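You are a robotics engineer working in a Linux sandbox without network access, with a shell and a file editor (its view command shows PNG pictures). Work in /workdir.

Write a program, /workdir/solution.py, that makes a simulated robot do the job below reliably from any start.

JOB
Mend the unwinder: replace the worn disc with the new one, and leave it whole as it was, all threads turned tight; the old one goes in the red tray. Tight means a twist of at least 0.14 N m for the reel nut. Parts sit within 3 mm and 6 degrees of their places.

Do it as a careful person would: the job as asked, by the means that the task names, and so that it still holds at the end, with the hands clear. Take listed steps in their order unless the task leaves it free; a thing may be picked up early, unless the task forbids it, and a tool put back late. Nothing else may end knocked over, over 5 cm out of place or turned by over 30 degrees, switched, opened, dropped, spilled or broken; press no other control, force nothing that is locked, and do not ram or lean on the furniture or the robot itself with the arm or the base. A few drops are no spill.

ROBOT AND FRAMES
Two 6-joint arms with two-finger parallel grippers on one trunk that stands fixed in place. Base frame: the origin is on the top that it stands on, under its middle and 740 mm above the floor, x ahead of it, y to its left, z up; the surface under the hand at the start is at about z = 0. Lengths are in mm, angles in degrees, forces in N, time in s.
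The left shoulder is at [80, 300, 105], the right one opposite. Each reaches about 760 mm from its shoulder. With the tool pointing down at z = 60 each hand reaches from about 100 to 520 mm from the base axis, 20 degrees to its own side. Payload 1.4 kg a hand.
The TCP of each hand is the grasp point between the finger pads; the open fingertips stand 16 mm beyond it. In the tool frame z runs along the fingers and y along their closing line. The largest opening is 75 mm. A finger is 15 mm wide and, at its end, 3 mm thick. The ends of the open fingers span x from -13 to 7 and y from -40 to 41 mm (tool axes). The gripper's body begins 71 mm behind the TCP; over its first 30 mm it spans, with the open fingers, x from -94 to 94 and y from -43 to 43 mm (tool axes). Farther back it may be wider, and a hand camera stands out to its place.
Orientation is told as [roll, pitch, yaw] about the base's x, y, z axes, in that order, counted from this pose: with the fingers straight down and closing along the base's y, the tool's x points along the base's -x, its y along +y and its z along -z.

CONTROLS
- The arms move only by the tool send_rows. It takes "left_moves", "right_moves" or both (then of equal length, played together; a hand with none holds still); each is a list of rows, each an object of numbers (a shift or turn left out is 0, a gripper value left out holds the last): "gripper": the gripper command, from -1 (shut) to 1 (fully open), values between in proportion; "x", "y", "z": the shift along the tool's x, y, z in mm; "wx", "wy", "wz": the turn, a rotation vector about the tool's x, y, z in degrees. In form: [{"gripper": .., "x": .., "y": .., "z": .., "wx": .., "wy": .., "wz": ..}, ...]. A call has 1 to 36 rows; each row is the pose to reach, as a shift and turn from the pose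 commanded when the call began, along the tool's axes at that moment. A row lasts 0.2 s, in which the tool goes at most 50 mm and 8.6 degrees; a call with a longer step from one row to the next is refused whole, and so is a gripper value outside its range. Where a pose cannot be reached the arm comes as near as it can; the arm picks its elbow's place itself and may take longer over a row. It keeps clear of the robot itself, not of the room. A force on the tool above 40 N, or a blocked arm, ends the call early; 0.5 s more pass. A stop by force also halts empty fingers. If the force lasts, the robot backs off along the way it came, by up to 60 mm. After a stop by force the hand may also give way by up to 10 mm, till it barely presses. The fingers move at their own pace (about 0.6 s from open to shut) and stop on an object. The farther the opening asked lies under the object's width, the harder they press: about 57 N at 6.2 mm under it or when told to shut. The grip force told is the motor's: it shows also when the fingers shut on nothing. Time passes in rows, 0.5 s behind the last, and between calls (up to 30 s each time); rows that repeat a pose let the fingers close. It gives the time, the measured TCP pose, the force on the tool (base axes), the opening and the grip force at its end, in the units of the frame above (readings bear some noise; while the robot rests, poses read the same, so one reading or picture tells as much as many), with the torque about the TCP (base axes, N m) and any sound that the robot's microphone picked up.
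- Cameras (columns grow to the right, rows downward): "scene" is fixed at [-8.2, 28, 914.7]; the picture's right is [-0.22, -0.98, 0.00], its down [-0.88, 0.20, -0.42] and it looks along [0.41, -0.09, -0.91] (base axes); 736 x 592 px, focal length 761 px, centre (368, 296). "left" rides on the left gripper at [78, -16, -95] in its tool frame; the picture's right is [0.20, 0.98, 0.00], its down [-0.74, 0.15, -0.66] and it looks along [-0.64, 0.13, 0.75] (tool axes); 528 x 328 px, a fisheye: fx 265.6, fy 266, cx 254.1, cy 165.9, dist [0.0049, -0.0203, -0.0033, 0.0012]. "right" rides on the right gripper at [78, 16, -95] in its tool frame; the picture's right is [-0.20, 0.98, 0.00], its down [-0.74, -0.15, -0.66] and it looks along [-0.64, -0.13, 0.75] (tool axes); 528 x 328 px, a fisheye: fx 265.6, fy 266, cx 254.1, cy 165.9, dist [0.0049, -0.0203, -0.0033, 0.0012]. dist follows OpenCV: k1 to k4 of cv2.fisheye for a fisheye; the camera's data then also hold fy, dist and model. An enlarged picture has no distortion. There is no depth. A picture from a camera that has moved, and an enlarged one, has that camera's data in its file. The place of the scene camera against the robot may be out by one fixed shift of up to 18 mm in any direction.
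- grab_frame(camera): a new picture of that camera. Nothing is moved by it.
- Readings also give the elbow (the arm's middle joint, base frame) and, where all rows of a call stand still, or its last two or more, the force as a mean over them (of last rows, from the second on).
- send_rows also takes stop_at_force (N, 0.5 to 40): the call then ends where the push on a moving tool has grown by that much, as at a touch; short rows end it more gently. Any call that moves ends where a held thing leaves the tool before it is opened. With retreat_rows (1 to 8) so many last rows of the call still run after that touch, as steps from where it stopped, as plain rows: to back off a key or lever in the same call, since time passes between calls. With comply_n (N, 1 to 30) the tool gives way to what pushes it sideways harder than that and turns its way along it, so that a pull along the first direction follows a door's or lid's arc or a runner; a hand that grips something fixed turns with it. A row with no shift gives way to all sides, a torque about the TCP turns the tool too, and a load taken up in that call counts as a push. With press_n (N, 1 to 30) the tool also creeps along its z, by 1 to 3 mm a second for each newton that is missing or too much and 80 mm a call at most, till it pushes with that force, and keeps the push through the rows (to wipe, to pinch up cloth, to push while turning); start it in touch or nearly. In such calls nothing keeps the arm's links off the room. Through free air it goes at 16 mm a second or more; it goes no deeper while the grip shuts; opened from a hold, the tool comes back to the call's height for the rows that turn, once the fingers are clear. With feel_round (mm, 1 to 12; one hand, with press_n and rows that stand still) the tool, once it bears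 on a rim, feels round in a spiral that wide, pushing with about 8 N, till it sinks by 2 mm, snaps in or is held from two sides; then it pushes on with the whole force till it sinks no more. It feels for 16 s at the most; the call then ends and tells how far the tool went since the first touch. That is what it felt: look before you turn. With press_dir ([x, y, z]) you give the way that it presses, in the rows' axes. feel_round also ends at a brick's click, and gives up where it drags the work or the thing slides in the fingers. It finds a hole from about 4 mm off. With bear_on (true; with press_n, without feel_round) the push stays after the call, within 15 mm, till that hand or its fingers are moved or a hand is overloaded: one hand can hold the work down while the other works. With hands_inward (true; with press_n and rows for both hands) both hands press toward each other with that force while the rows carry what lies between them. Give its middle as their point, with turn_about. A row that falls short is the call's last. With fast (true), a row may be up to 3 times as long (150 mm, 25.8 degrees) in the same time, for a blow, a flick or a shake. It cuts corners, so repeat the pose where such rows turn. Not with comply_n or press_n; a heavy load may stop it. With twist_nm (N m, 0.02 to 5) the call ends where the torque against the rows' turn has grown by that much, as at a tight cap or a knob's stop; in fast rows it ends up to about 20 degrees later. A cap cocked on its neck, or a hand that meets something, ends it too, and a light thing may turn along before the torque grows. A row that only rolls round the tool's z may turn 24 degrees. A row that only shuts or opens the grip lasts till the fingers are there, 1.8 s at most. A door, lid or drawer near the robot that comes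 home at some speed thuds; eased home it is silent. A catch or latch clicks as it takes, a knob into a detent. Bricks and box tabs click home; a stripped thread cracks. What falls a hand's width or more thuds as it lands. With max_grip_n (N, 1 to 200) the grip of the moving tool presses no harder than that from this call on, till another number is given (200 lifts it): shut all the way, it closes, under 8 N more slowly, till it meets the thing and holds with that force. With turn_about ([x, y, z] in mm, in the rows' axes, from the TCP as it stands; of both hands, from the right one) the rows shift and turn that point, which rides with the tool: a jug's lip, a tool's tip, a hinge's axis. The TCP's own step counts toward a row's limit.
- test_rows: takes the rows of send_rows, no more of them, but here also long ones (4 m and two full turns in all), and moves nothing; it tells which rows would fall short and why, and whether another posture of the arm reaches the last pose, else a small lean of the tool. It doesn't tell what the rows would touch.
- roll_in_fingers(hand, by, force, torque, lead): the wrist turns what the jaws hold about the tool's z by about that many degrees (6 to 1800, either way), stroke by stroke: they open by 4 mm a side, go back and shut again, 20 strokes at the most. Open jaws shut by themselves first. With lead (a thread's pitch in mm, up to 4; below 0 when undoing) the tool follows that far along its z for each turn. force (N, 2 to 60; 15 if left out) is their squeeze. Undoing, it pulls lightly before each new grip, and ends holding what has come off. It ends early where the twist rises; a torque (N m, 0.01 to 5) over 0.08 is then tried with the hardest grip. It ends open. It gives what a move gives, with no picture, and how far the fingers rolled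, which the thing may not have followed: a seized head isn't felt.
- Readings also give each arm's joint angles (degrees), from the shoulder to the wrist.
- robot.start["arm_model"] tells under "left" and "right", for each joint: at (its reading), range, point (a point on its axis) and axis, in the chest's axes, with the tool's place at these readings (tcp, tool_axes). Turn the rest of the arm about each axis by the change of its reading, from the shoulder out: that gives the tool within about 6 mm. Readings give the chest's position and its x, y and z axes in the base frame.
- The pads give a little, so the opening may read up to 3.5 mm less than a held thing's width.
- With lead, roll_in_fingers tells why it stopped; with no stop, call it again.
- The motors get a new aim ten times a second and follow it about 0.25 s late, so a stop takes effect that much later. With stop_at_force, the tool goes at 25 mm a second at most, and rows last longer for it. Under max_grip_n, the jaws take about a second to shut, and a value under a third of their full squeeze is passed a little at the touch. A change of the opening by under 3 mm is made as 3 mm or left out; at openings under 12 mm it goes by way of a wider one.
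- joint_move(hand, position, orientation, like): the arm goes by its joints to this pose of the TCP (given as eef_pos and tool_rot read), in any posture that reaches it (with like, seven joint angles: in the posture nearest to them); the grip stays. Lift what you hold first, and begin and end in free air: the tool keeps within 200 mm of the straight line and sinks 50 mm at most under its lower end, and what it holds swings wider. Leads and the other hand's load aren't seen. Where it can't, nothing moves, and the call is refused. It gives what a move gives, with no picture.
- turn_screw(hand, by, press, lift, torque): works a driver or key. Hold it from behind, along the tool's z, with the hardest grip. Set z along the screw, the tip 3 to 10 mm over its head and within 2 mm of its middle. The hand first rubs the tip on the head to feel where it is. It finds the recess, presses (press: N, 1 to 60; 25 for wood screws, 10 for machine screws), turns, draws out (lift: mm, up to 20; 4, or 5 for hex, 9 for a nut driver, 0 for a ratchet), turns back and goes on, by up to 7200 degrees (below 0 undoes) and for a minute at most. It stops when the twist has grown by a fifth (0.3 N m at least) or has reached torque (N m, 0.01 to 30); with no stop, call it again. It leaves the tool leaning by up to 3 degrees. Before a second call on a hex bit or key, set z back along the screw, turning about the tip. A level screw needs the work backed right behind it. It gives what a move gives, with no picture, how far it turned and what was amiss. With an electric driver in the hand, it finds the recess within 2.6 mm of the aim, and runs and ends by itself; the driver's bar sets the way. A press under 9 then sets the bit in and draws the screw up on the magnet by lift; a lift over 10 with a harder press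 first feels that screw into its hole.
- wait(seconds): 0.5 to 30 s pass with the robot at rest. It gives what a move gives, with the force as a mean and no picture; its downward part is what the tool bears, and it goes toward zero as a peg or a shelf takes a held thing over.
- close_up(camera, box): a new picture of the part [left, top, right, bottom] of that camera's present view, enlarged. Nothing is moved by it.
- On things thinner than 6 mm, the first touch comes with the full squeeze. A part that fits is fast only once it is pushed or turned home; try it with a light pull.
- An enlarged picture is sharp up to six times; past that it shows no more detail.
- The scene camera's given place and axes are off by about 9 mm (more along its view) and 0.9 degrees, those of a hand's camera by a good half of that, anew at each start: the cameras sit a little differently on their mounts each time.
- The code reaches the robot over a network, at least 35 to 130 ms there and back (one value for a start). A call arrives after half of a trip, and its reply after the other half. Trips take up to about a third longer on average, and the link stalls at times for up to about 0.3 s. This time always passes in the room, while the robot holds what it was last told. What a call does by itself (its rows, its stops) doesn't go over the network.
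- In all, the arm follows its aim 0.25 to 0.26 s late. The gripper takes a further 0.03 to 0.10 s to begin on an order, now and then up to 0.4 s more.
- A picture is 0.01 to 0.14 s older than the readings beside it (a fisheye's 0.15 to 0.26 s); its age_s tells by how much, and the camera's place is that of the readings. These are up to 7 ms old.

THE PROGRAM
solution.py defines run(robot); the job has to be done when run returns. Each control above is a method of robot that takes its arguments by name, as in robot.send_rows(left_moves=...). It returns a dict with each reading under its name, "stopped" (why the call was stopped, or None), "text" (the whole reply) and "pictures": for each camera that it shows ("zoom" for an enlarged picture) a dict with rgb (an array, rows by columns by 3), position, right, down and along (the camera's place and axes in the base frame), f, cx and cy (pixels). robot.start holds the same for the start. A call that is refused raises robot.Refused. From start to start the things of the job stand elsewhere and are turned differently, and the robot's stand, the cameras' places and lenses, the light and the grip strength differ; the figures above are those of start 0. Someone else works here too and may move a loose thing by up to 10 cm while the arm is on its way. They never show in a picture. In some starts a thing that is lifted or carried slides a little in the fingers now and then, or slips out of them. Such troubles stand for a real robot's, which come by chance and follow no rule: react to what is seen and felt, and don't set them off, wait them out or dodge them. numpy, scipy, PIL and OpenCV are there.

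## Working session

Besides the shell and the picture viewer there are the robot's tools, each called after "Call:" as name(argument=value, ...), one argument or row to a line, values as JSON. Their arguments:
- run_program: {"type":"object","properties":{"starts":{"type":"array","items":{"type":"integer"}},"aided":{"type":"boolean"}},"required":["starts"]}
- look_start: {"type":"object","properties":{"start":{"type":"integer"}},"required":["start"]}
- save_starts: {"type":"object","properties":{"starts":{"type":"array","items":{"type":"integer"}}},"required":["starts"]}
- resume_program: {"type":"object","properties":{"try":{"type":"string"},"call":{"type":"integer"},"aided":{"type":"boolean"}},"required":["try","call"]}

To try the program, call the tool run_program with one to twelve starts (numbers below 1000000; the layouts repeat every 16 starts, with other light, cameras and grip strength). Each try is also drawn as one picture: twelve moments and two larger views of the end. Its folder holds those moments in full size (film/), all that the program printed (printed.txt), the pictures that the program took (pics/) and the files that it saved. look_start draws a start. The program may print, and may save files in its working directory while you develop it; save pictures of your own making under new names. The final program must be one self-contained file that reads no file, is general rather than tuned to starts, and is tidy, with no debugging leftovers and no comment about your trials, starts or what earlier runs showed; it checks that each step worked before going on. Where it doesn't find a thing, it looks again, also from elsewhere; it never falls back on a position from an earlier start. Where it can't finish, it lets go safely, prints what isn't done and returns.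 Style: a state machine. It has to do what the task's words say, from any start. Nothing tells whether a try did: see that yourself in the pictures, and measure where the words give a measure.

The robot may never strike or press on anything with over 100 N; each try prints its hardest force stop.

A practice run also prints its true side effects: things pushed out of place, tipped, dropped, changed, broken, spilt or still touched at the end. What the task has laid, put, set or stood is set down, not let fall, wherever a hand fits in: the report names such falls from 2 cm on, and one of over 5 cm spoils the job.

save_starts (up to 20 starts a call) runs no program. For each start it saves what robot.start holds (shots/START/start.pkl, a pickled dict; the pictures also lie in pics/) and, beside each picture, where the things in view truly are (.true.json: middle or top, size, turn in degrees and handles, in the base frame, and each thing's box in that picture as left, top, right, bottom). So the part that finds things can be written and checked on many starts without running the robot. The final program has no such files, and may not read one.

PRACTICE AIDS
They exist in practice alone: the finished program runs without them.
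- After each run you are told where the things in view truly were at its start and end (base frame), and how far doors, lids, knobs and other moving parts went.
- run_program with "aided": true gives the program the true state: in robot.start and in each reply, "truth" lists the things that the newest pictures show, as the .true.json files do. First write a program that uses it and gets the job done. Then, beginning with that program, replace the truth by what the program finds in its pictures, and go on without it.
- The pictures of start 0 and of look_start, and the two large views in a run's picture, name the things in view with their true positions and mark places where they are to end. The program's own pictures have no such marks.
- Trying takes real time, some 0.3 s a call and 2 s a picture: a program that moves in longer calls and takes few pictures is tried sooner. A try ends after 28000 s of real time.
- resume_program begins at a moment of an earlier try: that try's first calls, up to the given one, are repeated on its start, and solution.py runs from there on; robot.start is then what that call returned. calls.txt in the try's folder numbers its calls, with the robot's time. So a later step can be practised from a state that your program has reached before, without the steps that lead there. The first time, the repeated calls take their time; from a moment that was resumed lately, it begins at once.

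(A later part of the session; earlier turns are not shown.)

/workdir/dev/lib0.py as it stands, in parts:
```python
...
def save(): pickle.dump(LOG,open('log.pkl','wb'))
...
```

Call:
run_program(
  starts=[100,101,102,103,104,105,106,107,108,109,110,111],
)

```text
start 100: the program ran to its end; ended at 1432 s after 1018 calls; force stops 0; side effects: none; picture: runs/034_start100/film.png
truly, at the start (base frame, mm): unwinder base middle [303.0, -49.0, 59.0], turned -152.0 degrees; new disc middle [470.0, 254.0, 21.0], turned 79.0 degrees; string reel middle [303.0, -49.0, 70.0], turned -152.0 degrees; centring bush middle [303.0, -49.0, 93.0], turned -152.0 degrees; reel nut middle [303.0, -49.0, 112.0], turned -152.0 degrees; red tray top [378.0, -255.0, 4.0], turned 114.0 degrees; red tray middle [378.0, -255.0, 15.0], turned -66.0 degrees; spares board middle [470.0, 254.0, 8.0], turned -101.0 degrees; towel middle [405.0, 529.0, 22.0], its own corners [[314.0, 512.0, 4.0], [368.0, 578.0, 4.0], [354.0, 613.0, 13.0], [534.0, 438.0, 10.0]], 25% lying open; unwinder leaflet middle [643.0, -114.0, 133.0], turned -92.0 degrees; red t-shirt middle [417.0, -594.0, 32.0], its own corners (two of the hem, then the upper outer ends) [[496.0, -590.0, 1.0], [424.0, -598.0, 1.0], [368.0, -496.0, 1.0], [472.0, -671.0, 1.0]], the middle of its top edge [333.0, -572.0, 5.0], 21% lying open
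truly, at the end (base frame, mm): unwinder base middle [303.0, -49.0, 59.0], turned -152.0 degrees; new disc middle [304.0, -50.0, 34.0], turned 11.0 degrees; string reel middle [303.0, -50.0, 70.0], turned -153.0 degrees; centring bush middle [303.0, -50.0, 92.0], turned -151.0 degrees; reel nut middle [303.0, -49.0, 111.0], turned -33.0 degrees; worn disc middle [378.0, -260.0, 9.0], turned 172.0 degrees; red tray top [378.0, -255.0, 4.0], turned 114.0 degrees; red tray middle [378.0, -255.0, 15.0], turned -66.0 degrees; spares board middle [470.0, 254.0, 8.0], turned -101.0 degrees; towel middle [405.0, 529.0, 22.0], its own corners [[314.0, 512.0, 4.0], [368.0, 578.0, 4.0], [354.0, 613.0, 13.0], [534.0, 438.0, 10.0]], 25% lying open; red t-shirt middle [417.0, -594.0, 32.0], its own corners (two of the hem, then the upper outer ends) [[496.0, -590.0, 1.0], [424.0, -598.0, 1.0], [368.0, -496.0, 1.0], [472.0, -671.0, 1.0]], the middle of its top edge [333.0, -572.0, 5.0], 21% lying open; unwinder leaflet middle [643.0, -114.0, 133.0], turned -92.0 degrees
Trouble: the reel is not to be seen from close by.
The unwinder is mended, its nut is done up to 0.26 N m and the worn disc is in the red tray.

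start 101: the program ran to its end; ended at 1390 s after 951 calls; force stops 0; side effects: none; picture: runs/034_start101/film.png
truly, at the start (base frame, mm): unwinder base middle [351.0, -148.0, 59.0], turned -73.0 degrees; new disc middle [358.0, 78.0, 21.0], turned 101.0 degrees; string reel middle [351.0, -148.0, 70.0], turned -73.0 degrees; centring bush middle [351.0, -148.0, 93.0], turned -73.0 degrees; reel nut middle [351.0, -148.0, 112.0], turned -73.0 degrees; red tray top [311.0, -410.0, 4.0], turned 70.0 degrees; towel middle [305.0, 379.0, 22.0], its own corners [[214.0, 362.0, 4.0], [268.0, 428.0, 4.0], [254.0, 463.0, 13.0], [434.0, 288.0, 10.0]], 25% lying open; unwinder leaflet middle [557.0, -260.0, 133.0], turned -87.0 degrees; red tray middle [311.0, -410.0, 15.0], turned -110.0 degrees; spares board middle [358.0, 78.0, 8.0], turned -79.0 degrees
truly, at the end (base frame, mm): unwinder base middle [351.0, -148.0, 59.0], turned -73.0 degrees; new disc middle [352.0, -147.0, 35.0], turned 131.0 degrees; string reel middle [352.0, -147.0, 70.0], turned -74.0 degrees; centring bush middle [352.0, -148.0, 92.0], turned -74.0 degrees; reel nut middle [351.0, -148.0, 111.0], turned 64.0 degrees; worn disc middle [309.0, -413.0, 9.0], turned -136.0 degrees; red tray top [311.0, -410.0, 4.0], turned 70.0 degrees; towel middle [305.0, 379.0, 22.0], its own corners [[214.0, 362.0, 4.0], [268.0, 428.0, 4.0], [254.0, 463.0, 13.0], [434.0, 288.0, 10.0]], 25% lying open; red tray middle [311.0, -410.0, 15.0], turned -110.0 degrees; unwinder leaflet middle [557.0, -260.0, 133.0], turned -87.0 degrees; spares board middle [358.0, 78.0, 8.0], turned -79.0 degrees; red t-shirt middle [317.0, -744.0, 32.0], its own corners (two of the hem, then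 the upper outer ends) [[396.0, -740.0, 1.0], [324.0, -748.0, 1.0], [268.0, -646.0, 1.0], [372.0, -821.0, 1.0]], the middle of its top edge [233.0, -722.0, 5.0], 21% lying open
Trouble: the right arm was stopped: stopped in row 8 (right hand): the held thing left the tool; the commanded pose is now the measured one.
The unwinder is mended, its nut is done up to 0.26 N m and the worn disc is in the red tray.

start 102: the program ran to its end; ended at 1324 s after 944 calls; force stops 0; side effects: none; picture: runs/034_start102/film.png
truly, at the start (base frame, mm): unwinder base middle [250.0, -79.0, 59.0], turned -53.0 degrees; new disc middle [291.0, 127.0, 21.0], turned 63.0 degrees; string reel middle [250.0, -79.0, 70.0], turned -53.0 degrees; centring bush middle [250.0, -79.0, 93.0], turned -53.0 degrees; reel nut middle [250.0, -79.0, 112.0], turned -53.0 degrees; red tray top [324.0, -407.0, 4.0], turned 118.0 degrees; towel middle [355.0, 429.0, 22.0], its own corners [[264.0, 412.0, 4.0], [318.0, 478.0, 4.0], [304.0, 513.0, 13.0], [484.0, 338.0, 10.0]], 25% lying open; red tray middle [324.0, -407.0, 15.0], turned -62.0 degrees; spares board middle [291.0, 127.0, 8.0], turned -117.0 degrees; unwinder leaflet middle [580.0, -102.0, 133.0], turned -97.0 degrees; red t-shirt middle [367.0, -694.0, 32.0], its own corners (two of the hem, then the upper outer ends) [[446.0, -690.0, 1.0], [374.0, -698.0, 1.0], [318.0, -596.0, 1.0], [422.0, -771.0, 1.0]], the middle of its top edge [283.0, -672.0, 5.0], 21% lying open
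truly, at the end (base frame, mm): unwinder base middle [250.0, -79.0, 59.0], turned -53.0 degrees; new disc middle [250.0, -78.0, 34.0], turned 50.0 degrees; string reel middle [250.0, -79.0, 70.0], turned -54.0 degrees; centring bush middle [250.0, -79.0, 92.0], turned -55.0 degrees; reel nut middle [250.0, -79.0, 111.0], turned 54.0 degrees; worn disc middle [329.0, -416.0, 9.0], turned -134.0 degrees; red tray top [326.0, -411.0, 4.0], turned 119.0 degrees; red tray middle [326.0, -411.0, 15.0], turned -61.0 degrees; towel middle [355.0, 429.0, 22.0], its own corners [[264.0, 412.0, 4.0], [318.0, 478.0, 4.0], [304.0, 513.0, 13.0], [484.0, 338.0, 10.0]], 25% lying open; spares board middle [291.0, 127.0, 8.0], turned -117.0 degrees; unwinder leaflet middle [580.0, -102.0, 133.0], turned -97.0 degrees; red t-shirt middle [367.0, -694.0, 32.0], its own corners (two of the hem, then the upper outer ends) [[446.0, -690.0, 1.0], [374.0, -698.0, 1.0], [318.0, -596.0, 1.0], [422.0, -771.0, 1.0]], the middle of its top edge [283.0, -672.0, 5.0], 21% lying open
The unwinder is mended, its nut is done up to 0.28 N m and the worn disc is in the red tray.

start 103: the program ran to its end; ended at 1469 s after 1063 calls; force stops 0; side effects: none; picture: runs/034_start103/film.png
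truly, at the start (base frame, mm): unwinder base middle [387.0, -72.0, 59.0], turned -135.0 degrees; new disc middle [362.0, 196.0, 21.0], turned 126.0 degrees; string reel middle [387.0, -72.0, 70.0], turned -135.0 degrees; centring bush middle [387.0, -72.0, 93.0], turned -135.0 degrees; reel nut middle [387.0, -72.0, 112.0], turned -135.0 degrees; red tray top [382.0, -337.0, 4.0], turned 126.0 degrees; red tray middle [382.0, -337.0, 15.0], turned -54.0 degrees; spares board middle [362.0, 196.0, 8.0], turned -54.0 degrees; towel middle [355.0, 479.0, 22.0], its own corners [[264.0, 462.0, 4.0], [318.0, 528.0, 4.0], [304.0, 563.0, 13.0], [484.0, 388.0, 10.0]], 25% lying open; unwinder leaflet middle [609.0, -60.0, 133.0], turned -92.0 degrees; red t-shirt middle [367.0, -644.0, 32.0], its own corners (two of the hem, then the upper outer ends) [[446.0, -640.0, 1.0], [374.0, -648.0, 1.0], [318.0, -546.0, 1.0], [422.0, -721.0, 1.0]], the middle of its top edge [283.0, -622.0, 5.0], 21% lying open
truly, at the end (base frame, mm): unwinder base middle [387.0, -72.0, 59.0], turned -135.0 degrees; new disc middle [387.0, -72.0, 35.0], turned 95.0 degrees; string reel middle [386.0, -72.0, 70.0], turned -134.0 degrees; centring bush middle [387.0, -72.0, 92.0], turned -137.0 degrees; reel nut middle [387.0, -72.0, 111.0], turned 17.0 degrees; worn disc middle [377.0, -338.0, 9.0], turned -178.0 degrees; red tray top [382.0, -337.0, 4.0], turned 126.0 degrees; red tray middle [382.0, -337.0, 15.0], turned -54.0 degrees; towel middle [355.0, 479.0, 22.0], its own corners [[264.0, 462.0, 4.0], [318.0, 528.0, 4.0], [304.0, 563.0, 13.0], [484.0, 388.0, 10.0]], 25% lying open; spares board middle [362.0, 196.0, 8.0], turned -54.0 degrees; red t-shirt middle [367.0, -644.0,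 32.0], its own corners (two of the hem, then the upper outer ends) [[446.0, -640.0, 1.0], [374.0, -648.0, 1.0], [318.0, -546.0, 1.0], [422.0, -721.0, 1.0]], the middle of its top edge [283.0, -622.0, 5.0], 21% lying open; unwinder leaflet middle [609.0, -60.0, 133.0], turned -92.0 degrees
The unwinder is mended, its nut is done up to 0.26 N m and the worn disc is in the red tray.

start 104: the program ran to its end; ended at 1184 s after 844 calls; force stops 0; side effects: none; picture: runs/034_start104/film.png
truly, at the start (base frame, mm): unwinder base middle [224.0, -139.0, 59.0], turned -163.0 degrees; new disc middle [317.0, 64.0, 21.0], turned 83.0 degrees; string reel middle [224.0, -139.0, 70.0], turned -163.0 degrees; centring bush middle [224.0, -139.0, 93.0], turned -163.0 degrees; reel nut middle [224.0, -139.0, 112.0], turned -163.0 degrees; red tray top [360.0, -469.0, 4.0], turned 115.0 degrees; towel middle [355.0, 379.0, 22.0], its own corners [[264.0, 362.0, 4.0], [318.0, 428.0, 4.0], [304.0, 463.0, 13.0], [484.0, 288.0, 10.0]], 25% lying open; red tray middle [360.0, -469.0, 15.0], turned -65.0 degrees; unwinder leaflet middle [621.0, -156.0, 133.0], turned -89.0 degrees; spares board middle [317.0, 64.0, 8.0], turned -97.0 degrees
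truly, at the end (base frame, mm): unwinder base middle [224.0, -139.0, 59.0], turned -163.0 degrees; new disc middle [224.0, -139.0, 34.0], turned 29.0 degrees; string reel middle [224.0, -139.0, 70.0], turned -163.0 degrees; centring bush middle [224.0, -139.0, 92.0], turned -165.0 degrees; reel nut middle [224.0, -139.0, 111.0], turned -63.0 degrees; worn disc middle [362.0, -468.0, 9.0], turned 102.0 degrees; red tray top [360.0, -469.0, 4.0], turned 115.0 degrees; towel middle [355.0, 379.0, 22.0], its own corners [[264.0, 362.0, 4.0], [318.0, 428.0, 4.0], [304.0, 463.0, 13.0], [484.0, 288.0, 10.0]], 25% lying open; red tray middle [360.0, -469.0, 15.0], turned -65.0 degrees; spares board middle [317.0, 64.0, 8.0], turned -97.0 degrees; unwinder leaflet middle [621.0, -156.0, 133.0], turned -89.0 degrees; red t-shirt middle [367.0, -744.0, 32.0], its own corners (two of the hem, then the upper outer ends) [[446.0, -740.0, 1.0], [374.0, -748.0, 1.0], [318.0, -646.0, 1.0], [422.0, -821.0, 1.0]], the middle of its top edge [283.0, -722.0, 5.0], 21% lying open
The unwinder is mended, its nut is done up to 0.26 N m and the worn disc is in the red tray.

start 105: the program ran to its end; ended at 1371 s after 984 calls; force stops 0; side effects: none; picture: runs/034_start105/film.png
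truly, at the start (base frame, mm): unwinder base middle [263.0, 118.0, 59.0], turned -95.0 degrees; new disc middle [430.0, 290.0, 21.0], turned 89.0 degrees; string reel middle [263.0, 118.0, 70.0], turned -95.0 degrees; centring bush middle [263.0, 118.0, 93.0], turned -95.0 degrees; reel nut middle [263.0, 118.0, 112.0], turned -95.0 degrees; red tray top [404.0, -227.0, 4.0], turned 111.0 degrees; spares board middle [430.0, 290.0, 8.0], turned -91.0 degrees; red tray middle [404.0, -227.0, 15.0], turned -69.0 degrees; red t-shirt middle [417.0, -544.0, 32.0], its own corners (two of the hem, then the upper outer ends) [[496.0, -540.0, 1.0], [424.0, -548.0, 1.0], [368.0, -446.0, 1.0], [472.0, -621.0, 1.0]], the middle of its top edge [333.0, -522.0, 5.0], 21% lying open; towel middle [405.0, 579.0, 22.0], its own corners [[314.0, 562.0, 4.0], [368.0, 628.0, 4.0], [354.0, 663.0, 13.0], [534.0, 488.0, 10.0]], 25% lying open; unwinder leaflet middle [621.0, -75.0, 133.0], turned -94.0 degrees
truly, at the end (base frame, mm): unwinder base middle [263.0, 119.0, 59.0], turned -95.0 degrees; new disc middle [263.0, 118.0, 34.0], turned 49.0 degrees; reel hub middle [263.0, 119.0, 54.0], turned -95.0 degrees; string reel middle [262.0, 120.0, 70.0], turned -96.0 degrees; centring bush middle [263.0, 119.0, 92.0], turned -96.0 degrees; reel nut middle [263.0, 119.0, 111.0], turned 12.0 degrees; worn disc middle [405.0, -229.0, 9.0], turned -132.0 degrees; red tray top [404.0, -227.0, 4.0], turned 111.0 degrees; red tray middle [404.0, -227.0, 15.0], turned -69.0 degrees; spares board middle [430.0, 290.0, 8.0], turned -91.0 degrees; red t-shirt middle [417.0, -544.0, 32.0], its own corners (two of the hem, then the upper outer ends) [[496.0, -540.0, 1.0], [424.0, -548.0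, 1.0], [368.0, -446.0, 1.0], [472.0, -621.0, 1.0]], the middle of its top edge [333.0, -522.0, 5.0], 21% lying open; towel middle [405.0, 579.0, 22.0], its own corners [[314.0, 562.0, 4.0], [368.0, 628.0, 4.0], [354.0, 663.0, 13.0], [534.0, 488.0, 10.0]], 25% lying open; unwinder leaflet middle [621.0, -75.0, 133.0], turned -94.0 degrees
The unwinder is mended, its nut is done up to 0.31 N m and the worn disc is in the red tray.

start 106: the program ran to its end; ended at 2683 s after 1422 calls; force stops 0; side effects: none; picture: runs/034_start106/film.png
truly, at the start (base frame, mm): unwinder base middle [317.0, 3.0, 59.0], turned -62.0 degrees; new disc middle [240.0, 272.0, 21.0], turned 83.0 degrees; string reel middle [317.0, 3.0, 70.0], turned -62.0 degrees; centring bush middle [317.0, 3.0, 93.0], turned -62.0 degrees; reel nut middle [317.0, 3.0, 112.0], turned -62.0 degrees; red tray top [291.0, -269.0, 4.0], turned 115.0 degrees; red tray middle [291.0, -269.0, 15.0], turned -65.0 degrees; spares board middle [240.0, 272.0, 8.0], turned -97.0 degrees; unwinder leaflet middle [527.0, 37.0, 133.0], turned -90.0 degrees; red t-shirt middle [267.0, -544.0, 32.0], its own corners (two of the hem, then the upper outer ends) [[346.0, -540.0, 1.0], [274.0, -548.0, 1.0], [218.0, -446.0, 1.0], [322.0, -621.0, 1.0]], the middle of its top edge [183.0, -522.0, 5.0], 21% lying open; towel middle [255.0, 579.0, 22.0], its own corners [[164.0, 562.0, 4.0], [218.0, 628.0, 4.0], [204.0, 663.0, 13.0], [384.0, 488.0, 10.0]], 25% lying open
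truly, at the end (base frame, mm): unwinder base middle [317.0, 3.0, 59.0], turned -62.0 degrees; new disc middle [317.0, 3.0, 35.0], turned 3.0 degrees; reel hub middle [300.0, 128.0, 17.0], turned -109.0 degrees; string reel middle [148.0, 0.0, 22.0], turned -87.0 degrees; centring bush middle [222.0, 116.0, 10.0], turned -62.0 degrees; reel nut middle [355.0, 265.0, 9.0], turned -50.0 degrees; worn disc middle [298.0, -272.0, 9.0], turned -121.0 degrees; red tray top [302.0, -269.0, 4.0], turned 116.0 degrees; red tray middle [302.0, -269.0, 15.0], turned -64.0 degrees; spares board middle [240.0, 272.0, 8.0], turned -97.0 degrees; red t-shirt middle [267.0, -544.0, 32.0], its own corners (two of the hem, then the upper outer ends) [[346.0, -540.0, 1.0], [274.0, -548.0, 1.0], [218.0, -446.0, 1.0], [322.0, -621.0, 1.0]], the middle of its top edge [183.0, -522.0, 5.0], 21% lying open; towel middle [255.0, 579.0, 22.0], its own corners [[164.0, 562.0, 4.0], [218.0, 628.0, 4.0], [204.0, 663.0, 13.0], [384.0, 488.0, 10.0]], 25% lying open; unwinder leaflet middle [530.0, 37.0, 133.0], turned -91.0 degrees
Trouble: the reel hub has slipped out of the fingers.
Trouble: the left arm was stopped: stopped in row 1 (left hand): the held thing left the tool; the commanded pose is now the measured one.
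Trouble: the reel hub is nowhere to be seen.
Trouble: the reel hub is not where it was.
Trouble: the reel hub is not where it was.
Trouble: the reel hub is not where it was.
Not done: fit the reel hub; fit the reel; fit the centring bush; fit the reel nut; tighten the reel nut; inspect.

start 107: the program ran to its end; ended at 1458 s after 1003 calls; force stops 0; side effects: none; picture: runs/034_start107/film.png
truly, at the start (base frame, mm): unwinder base middle [179.0, -97.0, 59.0], turned -98.0 degrees; new disc middle [361.0, 117.0, 21.0], turned 111.0 degrees; string reel middle [179.0, -97.0, 70.0], turned -98.0 degrees; centring bush middle [179.0, -97.0, 93.0], turned -98.0 degrees; reel nut middle [179.0, -97.0, 112.0], turned -98.0 degrees; red tray top [318.0, -360.0, 4.0], turned 123.0 degrees; red tray middle [318.0, -360.0, 15.0], turned -57.0 degrees; towel middle [355.0, 429.0, 22.0], its own corners [[264.0, 412.0, 4.0], [318.0, 478.0, 4.0], [304.0, 513.0, 13.0], [484.0, 338.0, 10.0]], 25% lying open; spares board middle [361.0, 117.0, 8.0], turned -69.0 degrees; unwinder leaflet middle [580.0, -101.0, 133.0], turned -92.0 degrees; red t-shirt middle [367.0, -694.0, 32.0], its own corners (two of the hem, then the upper outer ends) [[446.0, -690.0, 1.0], [374.0, -698.0, 1.0], [318.0, -596.0, 1.0], [422.0, -771.0, 1.0]], the middle of its top edge [283.0, -672.0, 5.0], 21% lying open
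truly, at the end (base frame, mm): unwinder base middle [179.0, -97.0, 59.0], turned -98.0 degrees; new disc middle [179.0, -97.0, 34.0], turned 69.0 degrees; string reel middle [178.0, -98.0, 70.0], turned -99.0 degrees; centring bush middle [178.0, -98.0, 92.0], turned -98.0 degrees; reel nut middle [179.0, -97.0, 111.0], turned -2.0 degrees; worn disc middle [312.0, -359.0, 9.0], turned -157.0 degrees; red tray top [321.0, -361.0, 4.0], turned 124.0 degrees; red tray middle [321.0, -361.0, 15.0], turned -56.0 degrees; towel middle [355.0, 429.0, 22.0], its own corners [[264.0, 412.0, 4.0], [318.0, 478.0, 4.0], [304.0, 513.0, 13.0], [484.0, 338.0, 10.0]], 25% lying open; spares board middle [361.0, 117.0, 8.0], turned -69.0 degrees; red t-shirt middle [367.0, -694.0, 32.0], its own corners (two of the hem, then the upper outer ends) [[446.0, -690.0, 1.0], [374.0, -698.0, 1.0], [318.0, -596.0, 1.0], [422.0, -771.0, 1.0]], the middle of its top edge [283.0, -672.0, 5.0], 21% lying open; unwinder leaflet middle [580.0, -101.0, 133.0], turned -92.0 degrees
Trouble: the right arm was stopped: stopped in row 9 (right hand): the held thing left the tool; the commanded pose is now the measured one.
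Trouble: the right arm was stopped: stopped in row 8 (right hand): the held thing left the tool; the commanded pose is now the measured one.
The unwinder is mended, its nut is done up to 0.26 N m and the worn disc is in the red tray.

start 108: the program ran to its end; ended at 1266 s after 898 calls; force stops 0; side effects: none; picture: runs/034_start108/film.png
truly, at the start (base frame, mm): unwinder base middle [210.0, -139.0, 59.0], turned -133.0 degrees; new disc middle [290.0, 145.0, 21.0], turned 80.0 degrees; string reel middle [210.0, -139.0, 70.0], turned -133.0 degrees; centring bush middle [210.0, -139.0, 93.0], turned -133.0 degrees; reel nut middle [210.0, -139.0, 112.0], turned -133.0 degrees; red tray top [304.0, -363.0, 4.0], turned 72.0 degrees; red tray middle [304.0, -363.0, 15.0], turned -108.0 degrees; towel middle [355.0, 429.0, 22.0], its own corners [[264.0, 412.0, 4.0], [318.0, 478.0, 4.0], [304.0, 513.0, 13.0], [484.0, 338.0, 10.0]], 25% lying open; spares board middle [290.0, 145.0, 8.0], turned -100.0 degrees; unwinder leaflet middle [580.0, -167.0, 133.0], turned -82.0 degrees; red t-shirt middle [367.0, -694.0, 32.0], its own corners (two of the hem, then the upper outer ends) [[446.0, -690.0, 1.0], [374.0, -698.0, 1.0], [318.0, -596.0, 1.0], [422.0, -771.0, 1.0]], the middle of its top edge [283.0, -672.0, 5.0], 21% lying open
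truly, at the end (base frame, mm): unwinder base middle [210.0, -139.0, 59.0], turned -133.0 degrees; new disc middle [210.0, -140.0, 34.0], turned -5.0 degrees; string reel middle [209.0, -140.0, 70.0], turned -134.0 degrees; centring bush middle [209.0, -140.0, 92.0], turned -135.0 degrees; reel nut middle [210.0, -139.0, 111.0], turned -37.0 degrees; worn disc middle [309.0, -365.0, 9.0], turned -175.0 degrees; red tray top [304.0, -363.0, 4.0], turned 72.0 degrees; red tray middle [304.0, -363.0, 15.0], turned -108.0 degrees; towel middle [355.0, 429.0, 22.0], its own corners [[264.0, 412.0, 4.0], [318.0, 478.0, 4.0], [304.0, 513.0, 13.0], [484.0, 338.0, 10.0]], 25% lying open; spares board middle [290.0, 145.0, 8.0], turned -100.0 degrees; unwinder leaflet middle [580.0, -167.0, 133.0], turned -82.0 degrees; red t-shirt middle [367.0, -694.0, 32.0], its own corners (two of the hem, then the upper outer ends) [[446.0, -690.0, 1.0], [374.0, -698.0, 1.0], [318.0, -596.0, 1.0], [422.0, -771.0, 1.0]], the middle of its top edge [283.0, -672.0, 5.0], 21% lying open
The unwinder is mended, its nut is done up to 0.25 N m and the worn disc is in the red tray.

start 109: the program ran to its end; ended at 1302 s after 882 calls; force stops 0; side effects: none; picture: runs/034_start109/film.png
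truly, at the start (base frame, mm): unwinder base middle [201.0, -72.0, 59.0], turned -126.0 degrees; new disc middle [344.0, 190.0, 21.0], turned 94.0 degrees; string reel middle [201.0, -72.0, 70.0], turned -126.0 degrees; centring bush middle [201.0, -72.0, 93.0], turned -126.0 degrees; reel nut middle [201.0, -72.0, 112.0], turned -126.0 degrees; red tray top [317.0, -301.0, 4.0], turned 77.0 degrees; red tray middle [317.0, -301.0, 15.0], turned -103.0 degrees; spares board middle [344.0, 190.0, 8.0], turned -86.0 degrees; towel middle [355.0, 479.0, 22.0], its own corners [[264.0, 462.0, 4.0], [318.0, 528.0, 4.0], [304.0, 563.0, 13.0], [484.0, 388.0, 10.0]], 25% lying open; unwinder leaflet middle [609.0, -130.0, 133.0], turned -89.0 degrees; red t-shirt middle [367.0, -644.0, 32.0], its own corners (two of the hem, then the upper outer ends) [[446.0, -640.0, 1.0], [374.0, -648.0, 1.0], [318.0, -546.0, 1.0], [422.0, -721.0, 1.0]], the middle of its top edge [283.0, -622.0, 5.0], 21% lying open
truly, at the end (base frame, mm): unwinder base middle [201.0, -72.0, 59.0], turned -126.0 degrees; new disc middle [202.0, -72.0, 34.0], turned 38.0 degrees; string reel middle [202.0, -72.0, 70.0], turned -133.0 degrees; centring bush middle [201.0, -71.0, 92.0], turned -124.0 degrees; reel nut middle [201.0, -72.0, 111.0], turned -21.0 degrees; worn disc middle [322.0, -300.0, 9.0], turned 180.0 degrees; red tray top [317.0, -301.0, 4.0], turned 77.0 degrees; red tray middle [317.0, -301.0, 15.0], turned -103.0 degrees; towel middle [355.0, 479.0, 22.0], its own corners [[264.0, 462.0, 4.0], [318.0, 528.0, 4.0], [304.0, 563.0, 13.0], [484.0, 388.0, 10.0]], 25% lying open; spares board middle [344.0, 190.0, 8.0], turned -86.0 degrees; red t-shirt middle [367.0, -644.0,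 32.0], its own corners (two of the hem, then the upper outer ends) [[446.0, -640.0, 1.0], [374.0, -648.0, 1.0], [318.0, -546.0, 1.0], [422.0, -721.0, 1.0]], the middle of its top edge [283.0, -622.0, 5.0], 21% lying open; unwinder leaflet middle [609.0, -130.0, 133.0], turned -89.0 degrees
The unwinder is mended, its nut is done up to 0.25 N m and the worn disc is in the red tray.

start 110: the program ran to its end; ended at 1462 s after 959 calls; force stops 0; side effects: none; picture: runs/034_start110/film.png
truly, at the start (base frame, mm): unwinder base middle [165.0, 2.0, 59.0], turned -77.0 degrees; new disc middle [355.0, 251.0, 21.0], turned 95.0 degrees; string reel middle [165.0, 2.0, 70.0], turned -77.0 degrees; centring bush middle [165.0, 2.0, 93.0], turned -77.0 degrees; reel nut middle [165.0, 2.0, 112.0], turned -77.0 degrees; red tray top [283.0, -253.0, 4.0], turned 102.0 degrees; spares board middle [355.0, 251.0, 8.0], turned -85.0 degrees; red tray middle [283.0, -253.0, 15.0], turned -78.0 degrees; unwinder leaflet middle [514.0, -55.0, 133.0], turned -90.0 degrees; towel middle [305.0, 529.0, 22.0], its own corners [[214.0, 512.0, 4.0], [268.0, 578.0, 4.0], [254.0, 613.0, 13.0], [434.0, 438.0, 10.0]], 25% lying open; red t-shirt middle [317.0, -594.0, 32.0], its own corners (two of the hem, then the upper outer ends) [[396.0, -590.0, 1.0], [324.0, -598.0, 1.0], [268.0, -496.0, 1.0], [372.0, -671.0, 1.0]], the middle of its top edge [233.0, -572.0, 5.0], 21% lying open
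truly, at the end (base frame, mm): unwinder base middle [165.0, 2.0, 59.0], turned -77.0 degrees; new disc middle [165.0, 2.0, 34.0], turned 36.0 degrees; string reel middle [165.0, 1.0, 70.0], turned -77.0 degrees; centring bush middle [165.0, 2.0, 92.0], turned -75.0 degrees; reel nut middle [165.0, 2.0, 111.0], turned 152.0 degrees; worn disc middle [286.0, -257.0, 9.0], turned -154.0 degrees; red tray top [283.0, -253.0, 4.0], turned 102.0 degrees; red tray middle [283.0, -253.0, 15.0], turned -78.0 degrees; spares board middle [355.0, 251.0, 8.0], turned -85.0 degrees; towel middle [305.0, 529.0, 22.0], its own corners [[214.0, 512.0, 4.0], [268.0, 578.0, 4.0], [254.0, 613.0, 13.0], [434.0, 438.0, 10.0]], 25% lying open; red t-shirt middle [317.0, -594.0, 32.0], its own corners (two of the hem, then the upper outer ends) [[396.0, -590.0, 1.0], [324.0, -598.0, 1.0], [268.0, -496.0, 1.0], [372.0, -671.0, 1.0]], the middle of its top edge [233.0, -572.0, 5.0], 21% lying open; unwinder leaflet middle [514.0, -55.0, 133.0], turned -90.0 degrees
Trouble: the reel nut has slipped out of the fingers.
Trouble: the right arm was stopped: stopped in row 1 (right hand): the held thing left the tool; the commanded pose is now the measured one.
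Trouble: the reel nut is not to be seen from close by.
The unwinder is mended, its nut is done up to 0.26 N m and the worn disc is in the red tray.

start 111: the program ran to its end; ended at 1392 s after 1035 calls; force stops 0; side effects: none; picture: runs/034_start111/film.png
truly, at the start (base frame, mm): unwinder base middle [293.0, 79.0, 59.0], turned -36.0 degrees; new disc middle [419.0, 375.0, 21.0], turned 73.0 degrees; string reel middle [293.0, 79.0, 70.0], turned -36.0 degrees; centring bush middle [293.0, 79.0, 93.0], turned -36.0 degrees; reel nut middle [293.0, 79.0, 112.0], turned -36.0 degrees; red tray top [428.0, -149.0, 4.0], turned 97.0 degrees; spares board middle [419.0, 375.0, 8.0], turned -107.0 degrees; red t-shirt middle [417.0, -444.0, 32.0], its own corners (two of the hem, then the upper outer ends) [[496.0, -440.0, 1.0], [424.0, -448.0, 1.0], [368.0, -346.0, 1.0], [472.0, -521.0, 1.0]], the middle of its top edge [333.0, -422.0, 5.0], 21% lying open; red tray middle [428.0, -149.0, 15.0], turned -83.0 degrees; unwinder leaflet middle [650.0, 47.0, 133.0], turned -96.0 degrees; towel middle [405.0, 679.0, 22.0], its own corners [[314.0, 662.0, 4.0], [368.0, 728.0, 4.0], [354.0, 763.0, 13.0], [534.0, 588.0, 10.0]], 25% lying open
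truly, at the end (base frame, mm): unwinder base middle [293.0, 79.0, 59.0], turned -36.0 degrees; new disc middle [294.0, 79.0, 34.0], turned 31.0 degrees; reel hub middle [292.0, 79.0, 54.0], turned -63.0 degrees; string reel middle [292.0, 79.0, 70.0], turned -36.0 degrees; centring bush middle [293.0, 79.0, 92.0], turned -38.0 degrees; reel nut middle [293.0, 79.0, 111.0], turned 82.0 degrees; worn disc middle [428.0, -151.0, 9.0], turned -94.0 degrees; red tray top [428.0, -149.0, 4.0], turned 97.0 degrees; red t-shirt middle [417.0, -444.0, 32.0], its own corners (two of the hem, then the upper outer ends) [[496.0, -440.0, 1.0], [424.0, -448.0, 1.0], [368.0, -346.0, 1.0], [472.0, -521.0, 1.0]], the middle of its top edge [333.0, -422.0, 5.0], 21% lying open; spares board middle [419.0, 375.0, 8.0], turned -107.0 degrees; red tray middle [428.0, -149.0, 15.0], turned -83.0 degrees; towel middle [405.0, 679.0, 22.0], its own corners [[314.0, 662.0, 4.0], [368.0, 728.0, 4.0], [354.0, 763.0, 13.0], [534.0, 588.0, 10.0]], 25% lying open
Trouble: the reel hub is not to be seen from close by.
Trouble: the reel hub is not where it was.
The unwinder is mended, its nut is done up to 0.28 N m and the worn disc is in the red tray.
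```

```bash
cd /workdir; ls runs/034_start106/pics | grep png | wc -l; ls runs/034_start106/pics | grep png | tail -12 | tr '\n' ' '; cat runs/034_start106/pics/$(ls runs/034_start106/pics | grep json | tail -1) | tr -d ' \n' | cut -c1-500; echo; tail -45 runs/034_start106/calls.txt | awk '{printf "%s:%s ",$1,$4}'
```

```text
328
957_zoom.png 961_zoom.png 964_zoom.png 967_zoom.png 970_zoom.png 973_zoom.png 976_zoom.png 980_zoom.png 984_zoom.png 987_zoom.png 991_zoom.png 996_zoom.png {"position":[243.9,-17.9,235.5],"right":[-0.6633,0.7459,0.0605],"down":[0.4507,0.3337,0.8279],"along":[0.5974,0.5764,-0.5575],"f":769.6,"cx":379.6,"cy":318.8,"age_s":0.195}

1378:send_rows 1379:send_rows 1380:joint_move 1381:send_rows 1382:wait 1383:wait 1384:close_up 1385:send_rows 1386:wait 1387:close_up 1388:send_rows 1389:wait 1390:wait 1391:close_up 1392:test_rows 1393:send_rows 1394:wait 1395:close_up 1396:send_rows 1397:send_rows 1398:send_rows 1399:send_rows 1400:joint_move 1401:send_rows 1402:wait 1403:wait 1404:close_up 1405:send_rows 1406:wait 1407:wait 1408:close_up 1409:send_rows 1410:wait 1411:wait 1412:close_up 1413:test_rows 1414:send_rows 1415:wait 1416:close_up 1417:send_rows 1418:send_rows 1419:send_rows 1420:send_rows 1421:joint_move 1422:send_rows 
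```

View /workdir/runs/034_start106/film.png

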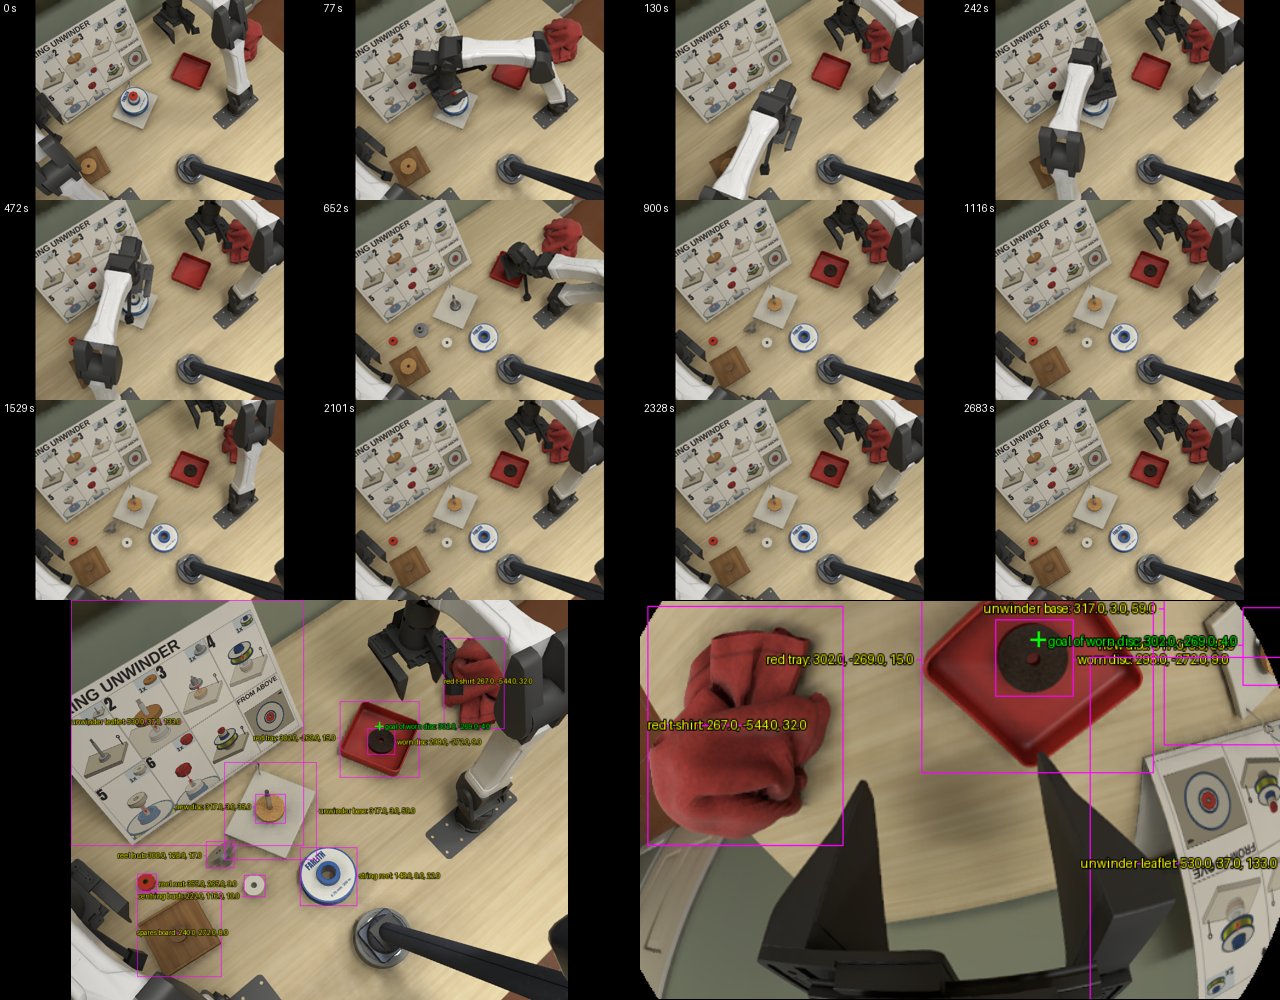

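```bash
cd /workdir && ls runs/034_start106/pics | grep png | sort -n | tail -6 | tr '\n' ' '; sed -n '1,100p' src/20_vision.py | grep -vE '^\s*$' | head -60; sed -n '/^class Sight/,/^def comb/p' src/20_vision.py | grep -vE '^\s*$'; python3 - <<'E'
from PIL import Image
import glob,re
fs=sorted(glob.glob('runs/034_start106/pics/*_zoom.png'),key=lambda f:int(re.findall(r'/(\d+)_zoom',f)[0]))[-4:]
W=Image.new('RGB',(1200,300))
for i,f in enumerate(fs): W.paste(Image.open(f).resize((300,300)),(300*i,0))
W.save('pics/a.png')
E
```

```text
1464_zoom.png 1468_zoom.png 1477_zoom.png 1481_zoom.png 1485_zoom.png 1489_zoom.png # ---------------------------------------------------------------- pictures
class View:
    """A picture together with the pose of its camera."""
    def __init__(self, picture, table=None):
        self.table = table  # the table's colour, as this camera sees it
        self.rgb = np.asarray(picture["rgb"])
        axes = np.array([picture["right"], picture["down"], picture["along"]], float).T
        self.camera = Pose(np.array(picture["position"], float),
                           Rotation.from_matrix(axes).as_matrix())
        self.f = np.array([picture["f"], picture.get("fy", picture["f"])], float)
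        self.centre = np.array([picture["cx"], picture["cy"]]) - 0.5
        self.fisheye = picture["dist"] if picture.get("model") == "fisheye" else None
        self.size = np.array(self.rgb.shape[1::-1])
        self.smooth = cv2.GaussianBlur(self.rgb.astype(np.float32), (0, 0), 0.8)
        self.fingers = np.zeros(self.rgb.shape[:2], np.uint8)
        self.tool = None
        self.slope_maps = {}
    def project(self, points):
        d = self.camera.local(points)
        xy = d[..., :2] / np.maximum(d[..., 2:], 1e-3)
        if self.fisheye is not None:
            r = np.linalg.norm(xy, axis=-1, keepdims=True) + 1e-9
            t = np.arctan(r)
            xy = xy / r * t * (1 + sum(k * t ** (2 * i + 2) for i, k in enumerate(self.fisheye)))
        return self.centre + self.f * xy
    def ray(self, pixel):
        xy = (np.asarray(pixel, float) - self.centre) / self.f
        return unit(np.concatenate([xy, np.ones_like(xy[..., :1])], -1) @ self.camera.R.T)
    def on_level(self, pixel, height):
        d = self.ray(pixel)
        return self.camera.p + d * (height - self.camera.p[2]) / np.minimum(d[..., 2:], -1e-3)
    def scale(self, point):
        """Pixels per mm at that point."""
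        d = self.camera.local(point)
        return self.f[0] / max(d[2] if self.fisheye is None else length(d), 1.0)
    def inside(self, pixels, margin=4):
        return np.all((pixels > margin) & (pixels < self.size - 1 - margin), axis=-1)
    def shows(self, pixels):
        """Which pixels lie in the picture and not on a finger."""
        seen = self.inside(pixels)
        seen[seen] = self.fingers[pixels[seen, 1].astype(int), pixels[seen, 0].astype(int)] == 0
        return seen
    def colours(self, pixels):
        pixels = np.clip(pixels, -1e4, 1e4).astype(np.float32)
        return cv2.remap(self.smooth, pixels, None, cv2.INTER_LINEAR,
                         borderMode=cv2.BORDER_REPLICATE)
    def colours_at(self, points):
        pixels = self.project(points)
        return self.colours(pixels[None])[0, self.shows(pixels)]
    def only(self, mask):
        """The same view with everything outside the mask ignored."""
        view = copy(self)
        view.fingers, view.slope_maps = self.fingers | (mask == 0), {}
        return view
    def slopes(self, pixels, blur):
        """How the colour's logarithm changes along x and along y within blur pixels."""
        blur = 2 ** (round(2 * np.log2(max(blur, 1.5))) / 2)
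        if blur not in self.slope_maps:
            log = cv2.GaussianBlur(np.log(self.smooth + 12), (0, 0), 0.65 * blur) * np.float32(blur)
            clear = cv2.dilate(self.fingers, round_brush(int(blur)))[..., None] == 0
class Sight(NamedTuple):
    pose: Pose
    quality: float  # the share of the visible outline that met an edge
    points: int = 0
    weakest: float = 0.0  # the same share for the direction of edge that fared worst
    @property
    def evidence(self):
        return (self.quality - 0.4) * np.sqrt(max(self.points, FEWEST_POINTS))
def slide(view, shape, pose, shifts, step, others=()):
    """Try the pose at these shifts, step mm apart. Gives the best score and its pose."""
    outline = Outline(view, shape, pose, others, cropped=np.abs(shifts).max() < 20)
    count = len(outline.points)
    if count < FEWEST_POINTS:
        return 0.0, pose
    some = np.linspace(0, count - 1, min(count, max(70, 50000 // len(shifts)))).astype(int)
    gx, gy = view.slopes(view.project(outline.points[some, None] + shifts),
                         step * view.scale(pose.at(UP * shape.middle)))
    nx, ny = outline.normals[some].T[:, :, None, None]
    cues = outline.cues[some, :, None]
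    inward, sideways = -(gx * nx + gy * ny), gx * ny - gy * nx
    plain = np.abs(inward).mean(2) - np.abs(sideways).mean(2)
    cued = (inward @ cues - np.abs(sideways @ cues))[..., 0]
    score = np.clip(np.where(cues.any(1), cued, plain), -0.03, 0.08).mean(0)
    return score.max() * count / (count + FEWEST_POINTS), pose.moved(shifts[score.argmax()])
def best_of(scored, count):
    return [pose for _, pose in sorted(scored, key=lambda entry: -entry[0])[:count]]
def refine(view, shape, pose, play, tilt, others=(), spreads=(7, 5, 3.5, 2.5, 1.5, 1.5)):
    """Pull the outline onto the picture's edges. play (mm) and tilt (degrees)
    tell how far the given pose is trusted."""
    first = pose
    trust = 4 / np.repeat([play, tilt], 3) ** 2.0
    for spread in spreads:
        outline = Outline(view, shape, pose, others)
        if len(outline.points) < FEWEST_POINTS:
            return Sight(first, 0.0)
        offset, strength = outline.search(spread)
        middle = pose.at(UP * shape.middle)
        pull = outline.pull()
        rates = np.c_[pull, np.radians(np.cross(outline.points - middle, pull))]
        home = np.r_[first.at(UP * shape.middle) - middle, turn_vector(first.R @ pose.R.T)]
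        step = np.zeros(6)
        for width in spread / np.array([1, 2, 3, 3]):
            weight = strength / (1 + ((offset - rates @ step) / max(width, 0.7)) ** 2) ** 2
            step = np.linalg.solve(rates.T @ (rates * weight[:, None]) + np.diag(trust),
                                   rates.T @ (weight * offset) + trust * home)
        pose = pose.turned(turn(step[3:]), middle).moved(step[:3])
        close = max(1.0, 0.3 * view.scale(middle))
        met = (strength > 0) & (np.abs(offset - rates @ step) < close)
    facing = (outline.normals @ np.array([heading(a)[:2] for a in range(0, 180, 10)]).T) ** 4
    return Sight(pose, met.mean(), len(met), np.min(met @ facing / (facing.sum(0) + 2)))
def locate(view, shape, guess, play, tilt, others=(), any_turn=False):
    """Find a shape that lies within about play mm and tilt degrees of the guess."""
    middle = guess.at(UP * shape.middle)
    away = unit(middle - view.camera.p)
    across = (swing(view.camera.axis, away) @ view.camera.R)[:, :2]
    step = max(0.6, play / 18, 1.5 / view.scale(middle))
    shifts = square_grid(play, step) @ across.T
    if any_turn:
        turned = [slide(view, shape, pose, shifts, step, others) for pose in shape.turns(guess, 6)]
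        guess = Pose(guess.p, best_of(turned, 1)[0].R)
    depths = np.linspace(-play, play, 2 * min(int(play / 5), 4) + 1) if play >= 5 else [0.0]
    scored = [slide(view, shape, guess.moved(away * d), shifts, step, others) for d in depths]
    sights = [refine(view, shape, start, 2 * play, tilt, others)
              for start in best_of(scored, 2) + [guess]]
    if any_turn and shape.period:
        best = max(sights, key=lambda sight: sight.quality).pose
        turned = [slide(view, shape, pose, np.zeros((1, 3)), 2, others)
                  for pose in shape.turns(best, 2)]
        sights += [refine(view, shape, start, play, tilt, others) for start in best_of(turned, 2)]
    return max(sights, key=lambda sight: sight.evidence)
def locate_held(view, shape, guess, pivot):
    """Find a shape between the fingers, where it may have slid, and tipped about the pivot."""
    sight = refine(view, shape, guess, 12, 8)
    if sight.quality > 0.75 and length(sight.pose.p - guess.p) < 2:
        return sight
    shifts = square_grid(12, 1.0) @ view.tool.R[:, [0, 2]].T
    tipped = [guess.turned(turn(view.tool.R[:, 1] * tilt), pivot) for tilt in range(-60, 61, 3)]
    scored = [slide(view, shape, pose, shifts, 0.7) for pose in tipped]
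    sights = [refine(view, shape, start, 12, 8) for start in best_of(scored, 3)]
    return max(sights + [sight], key=lambda sight: sight.evidence)
def comb(view, shape, tint, postures, reach, others=()):
```

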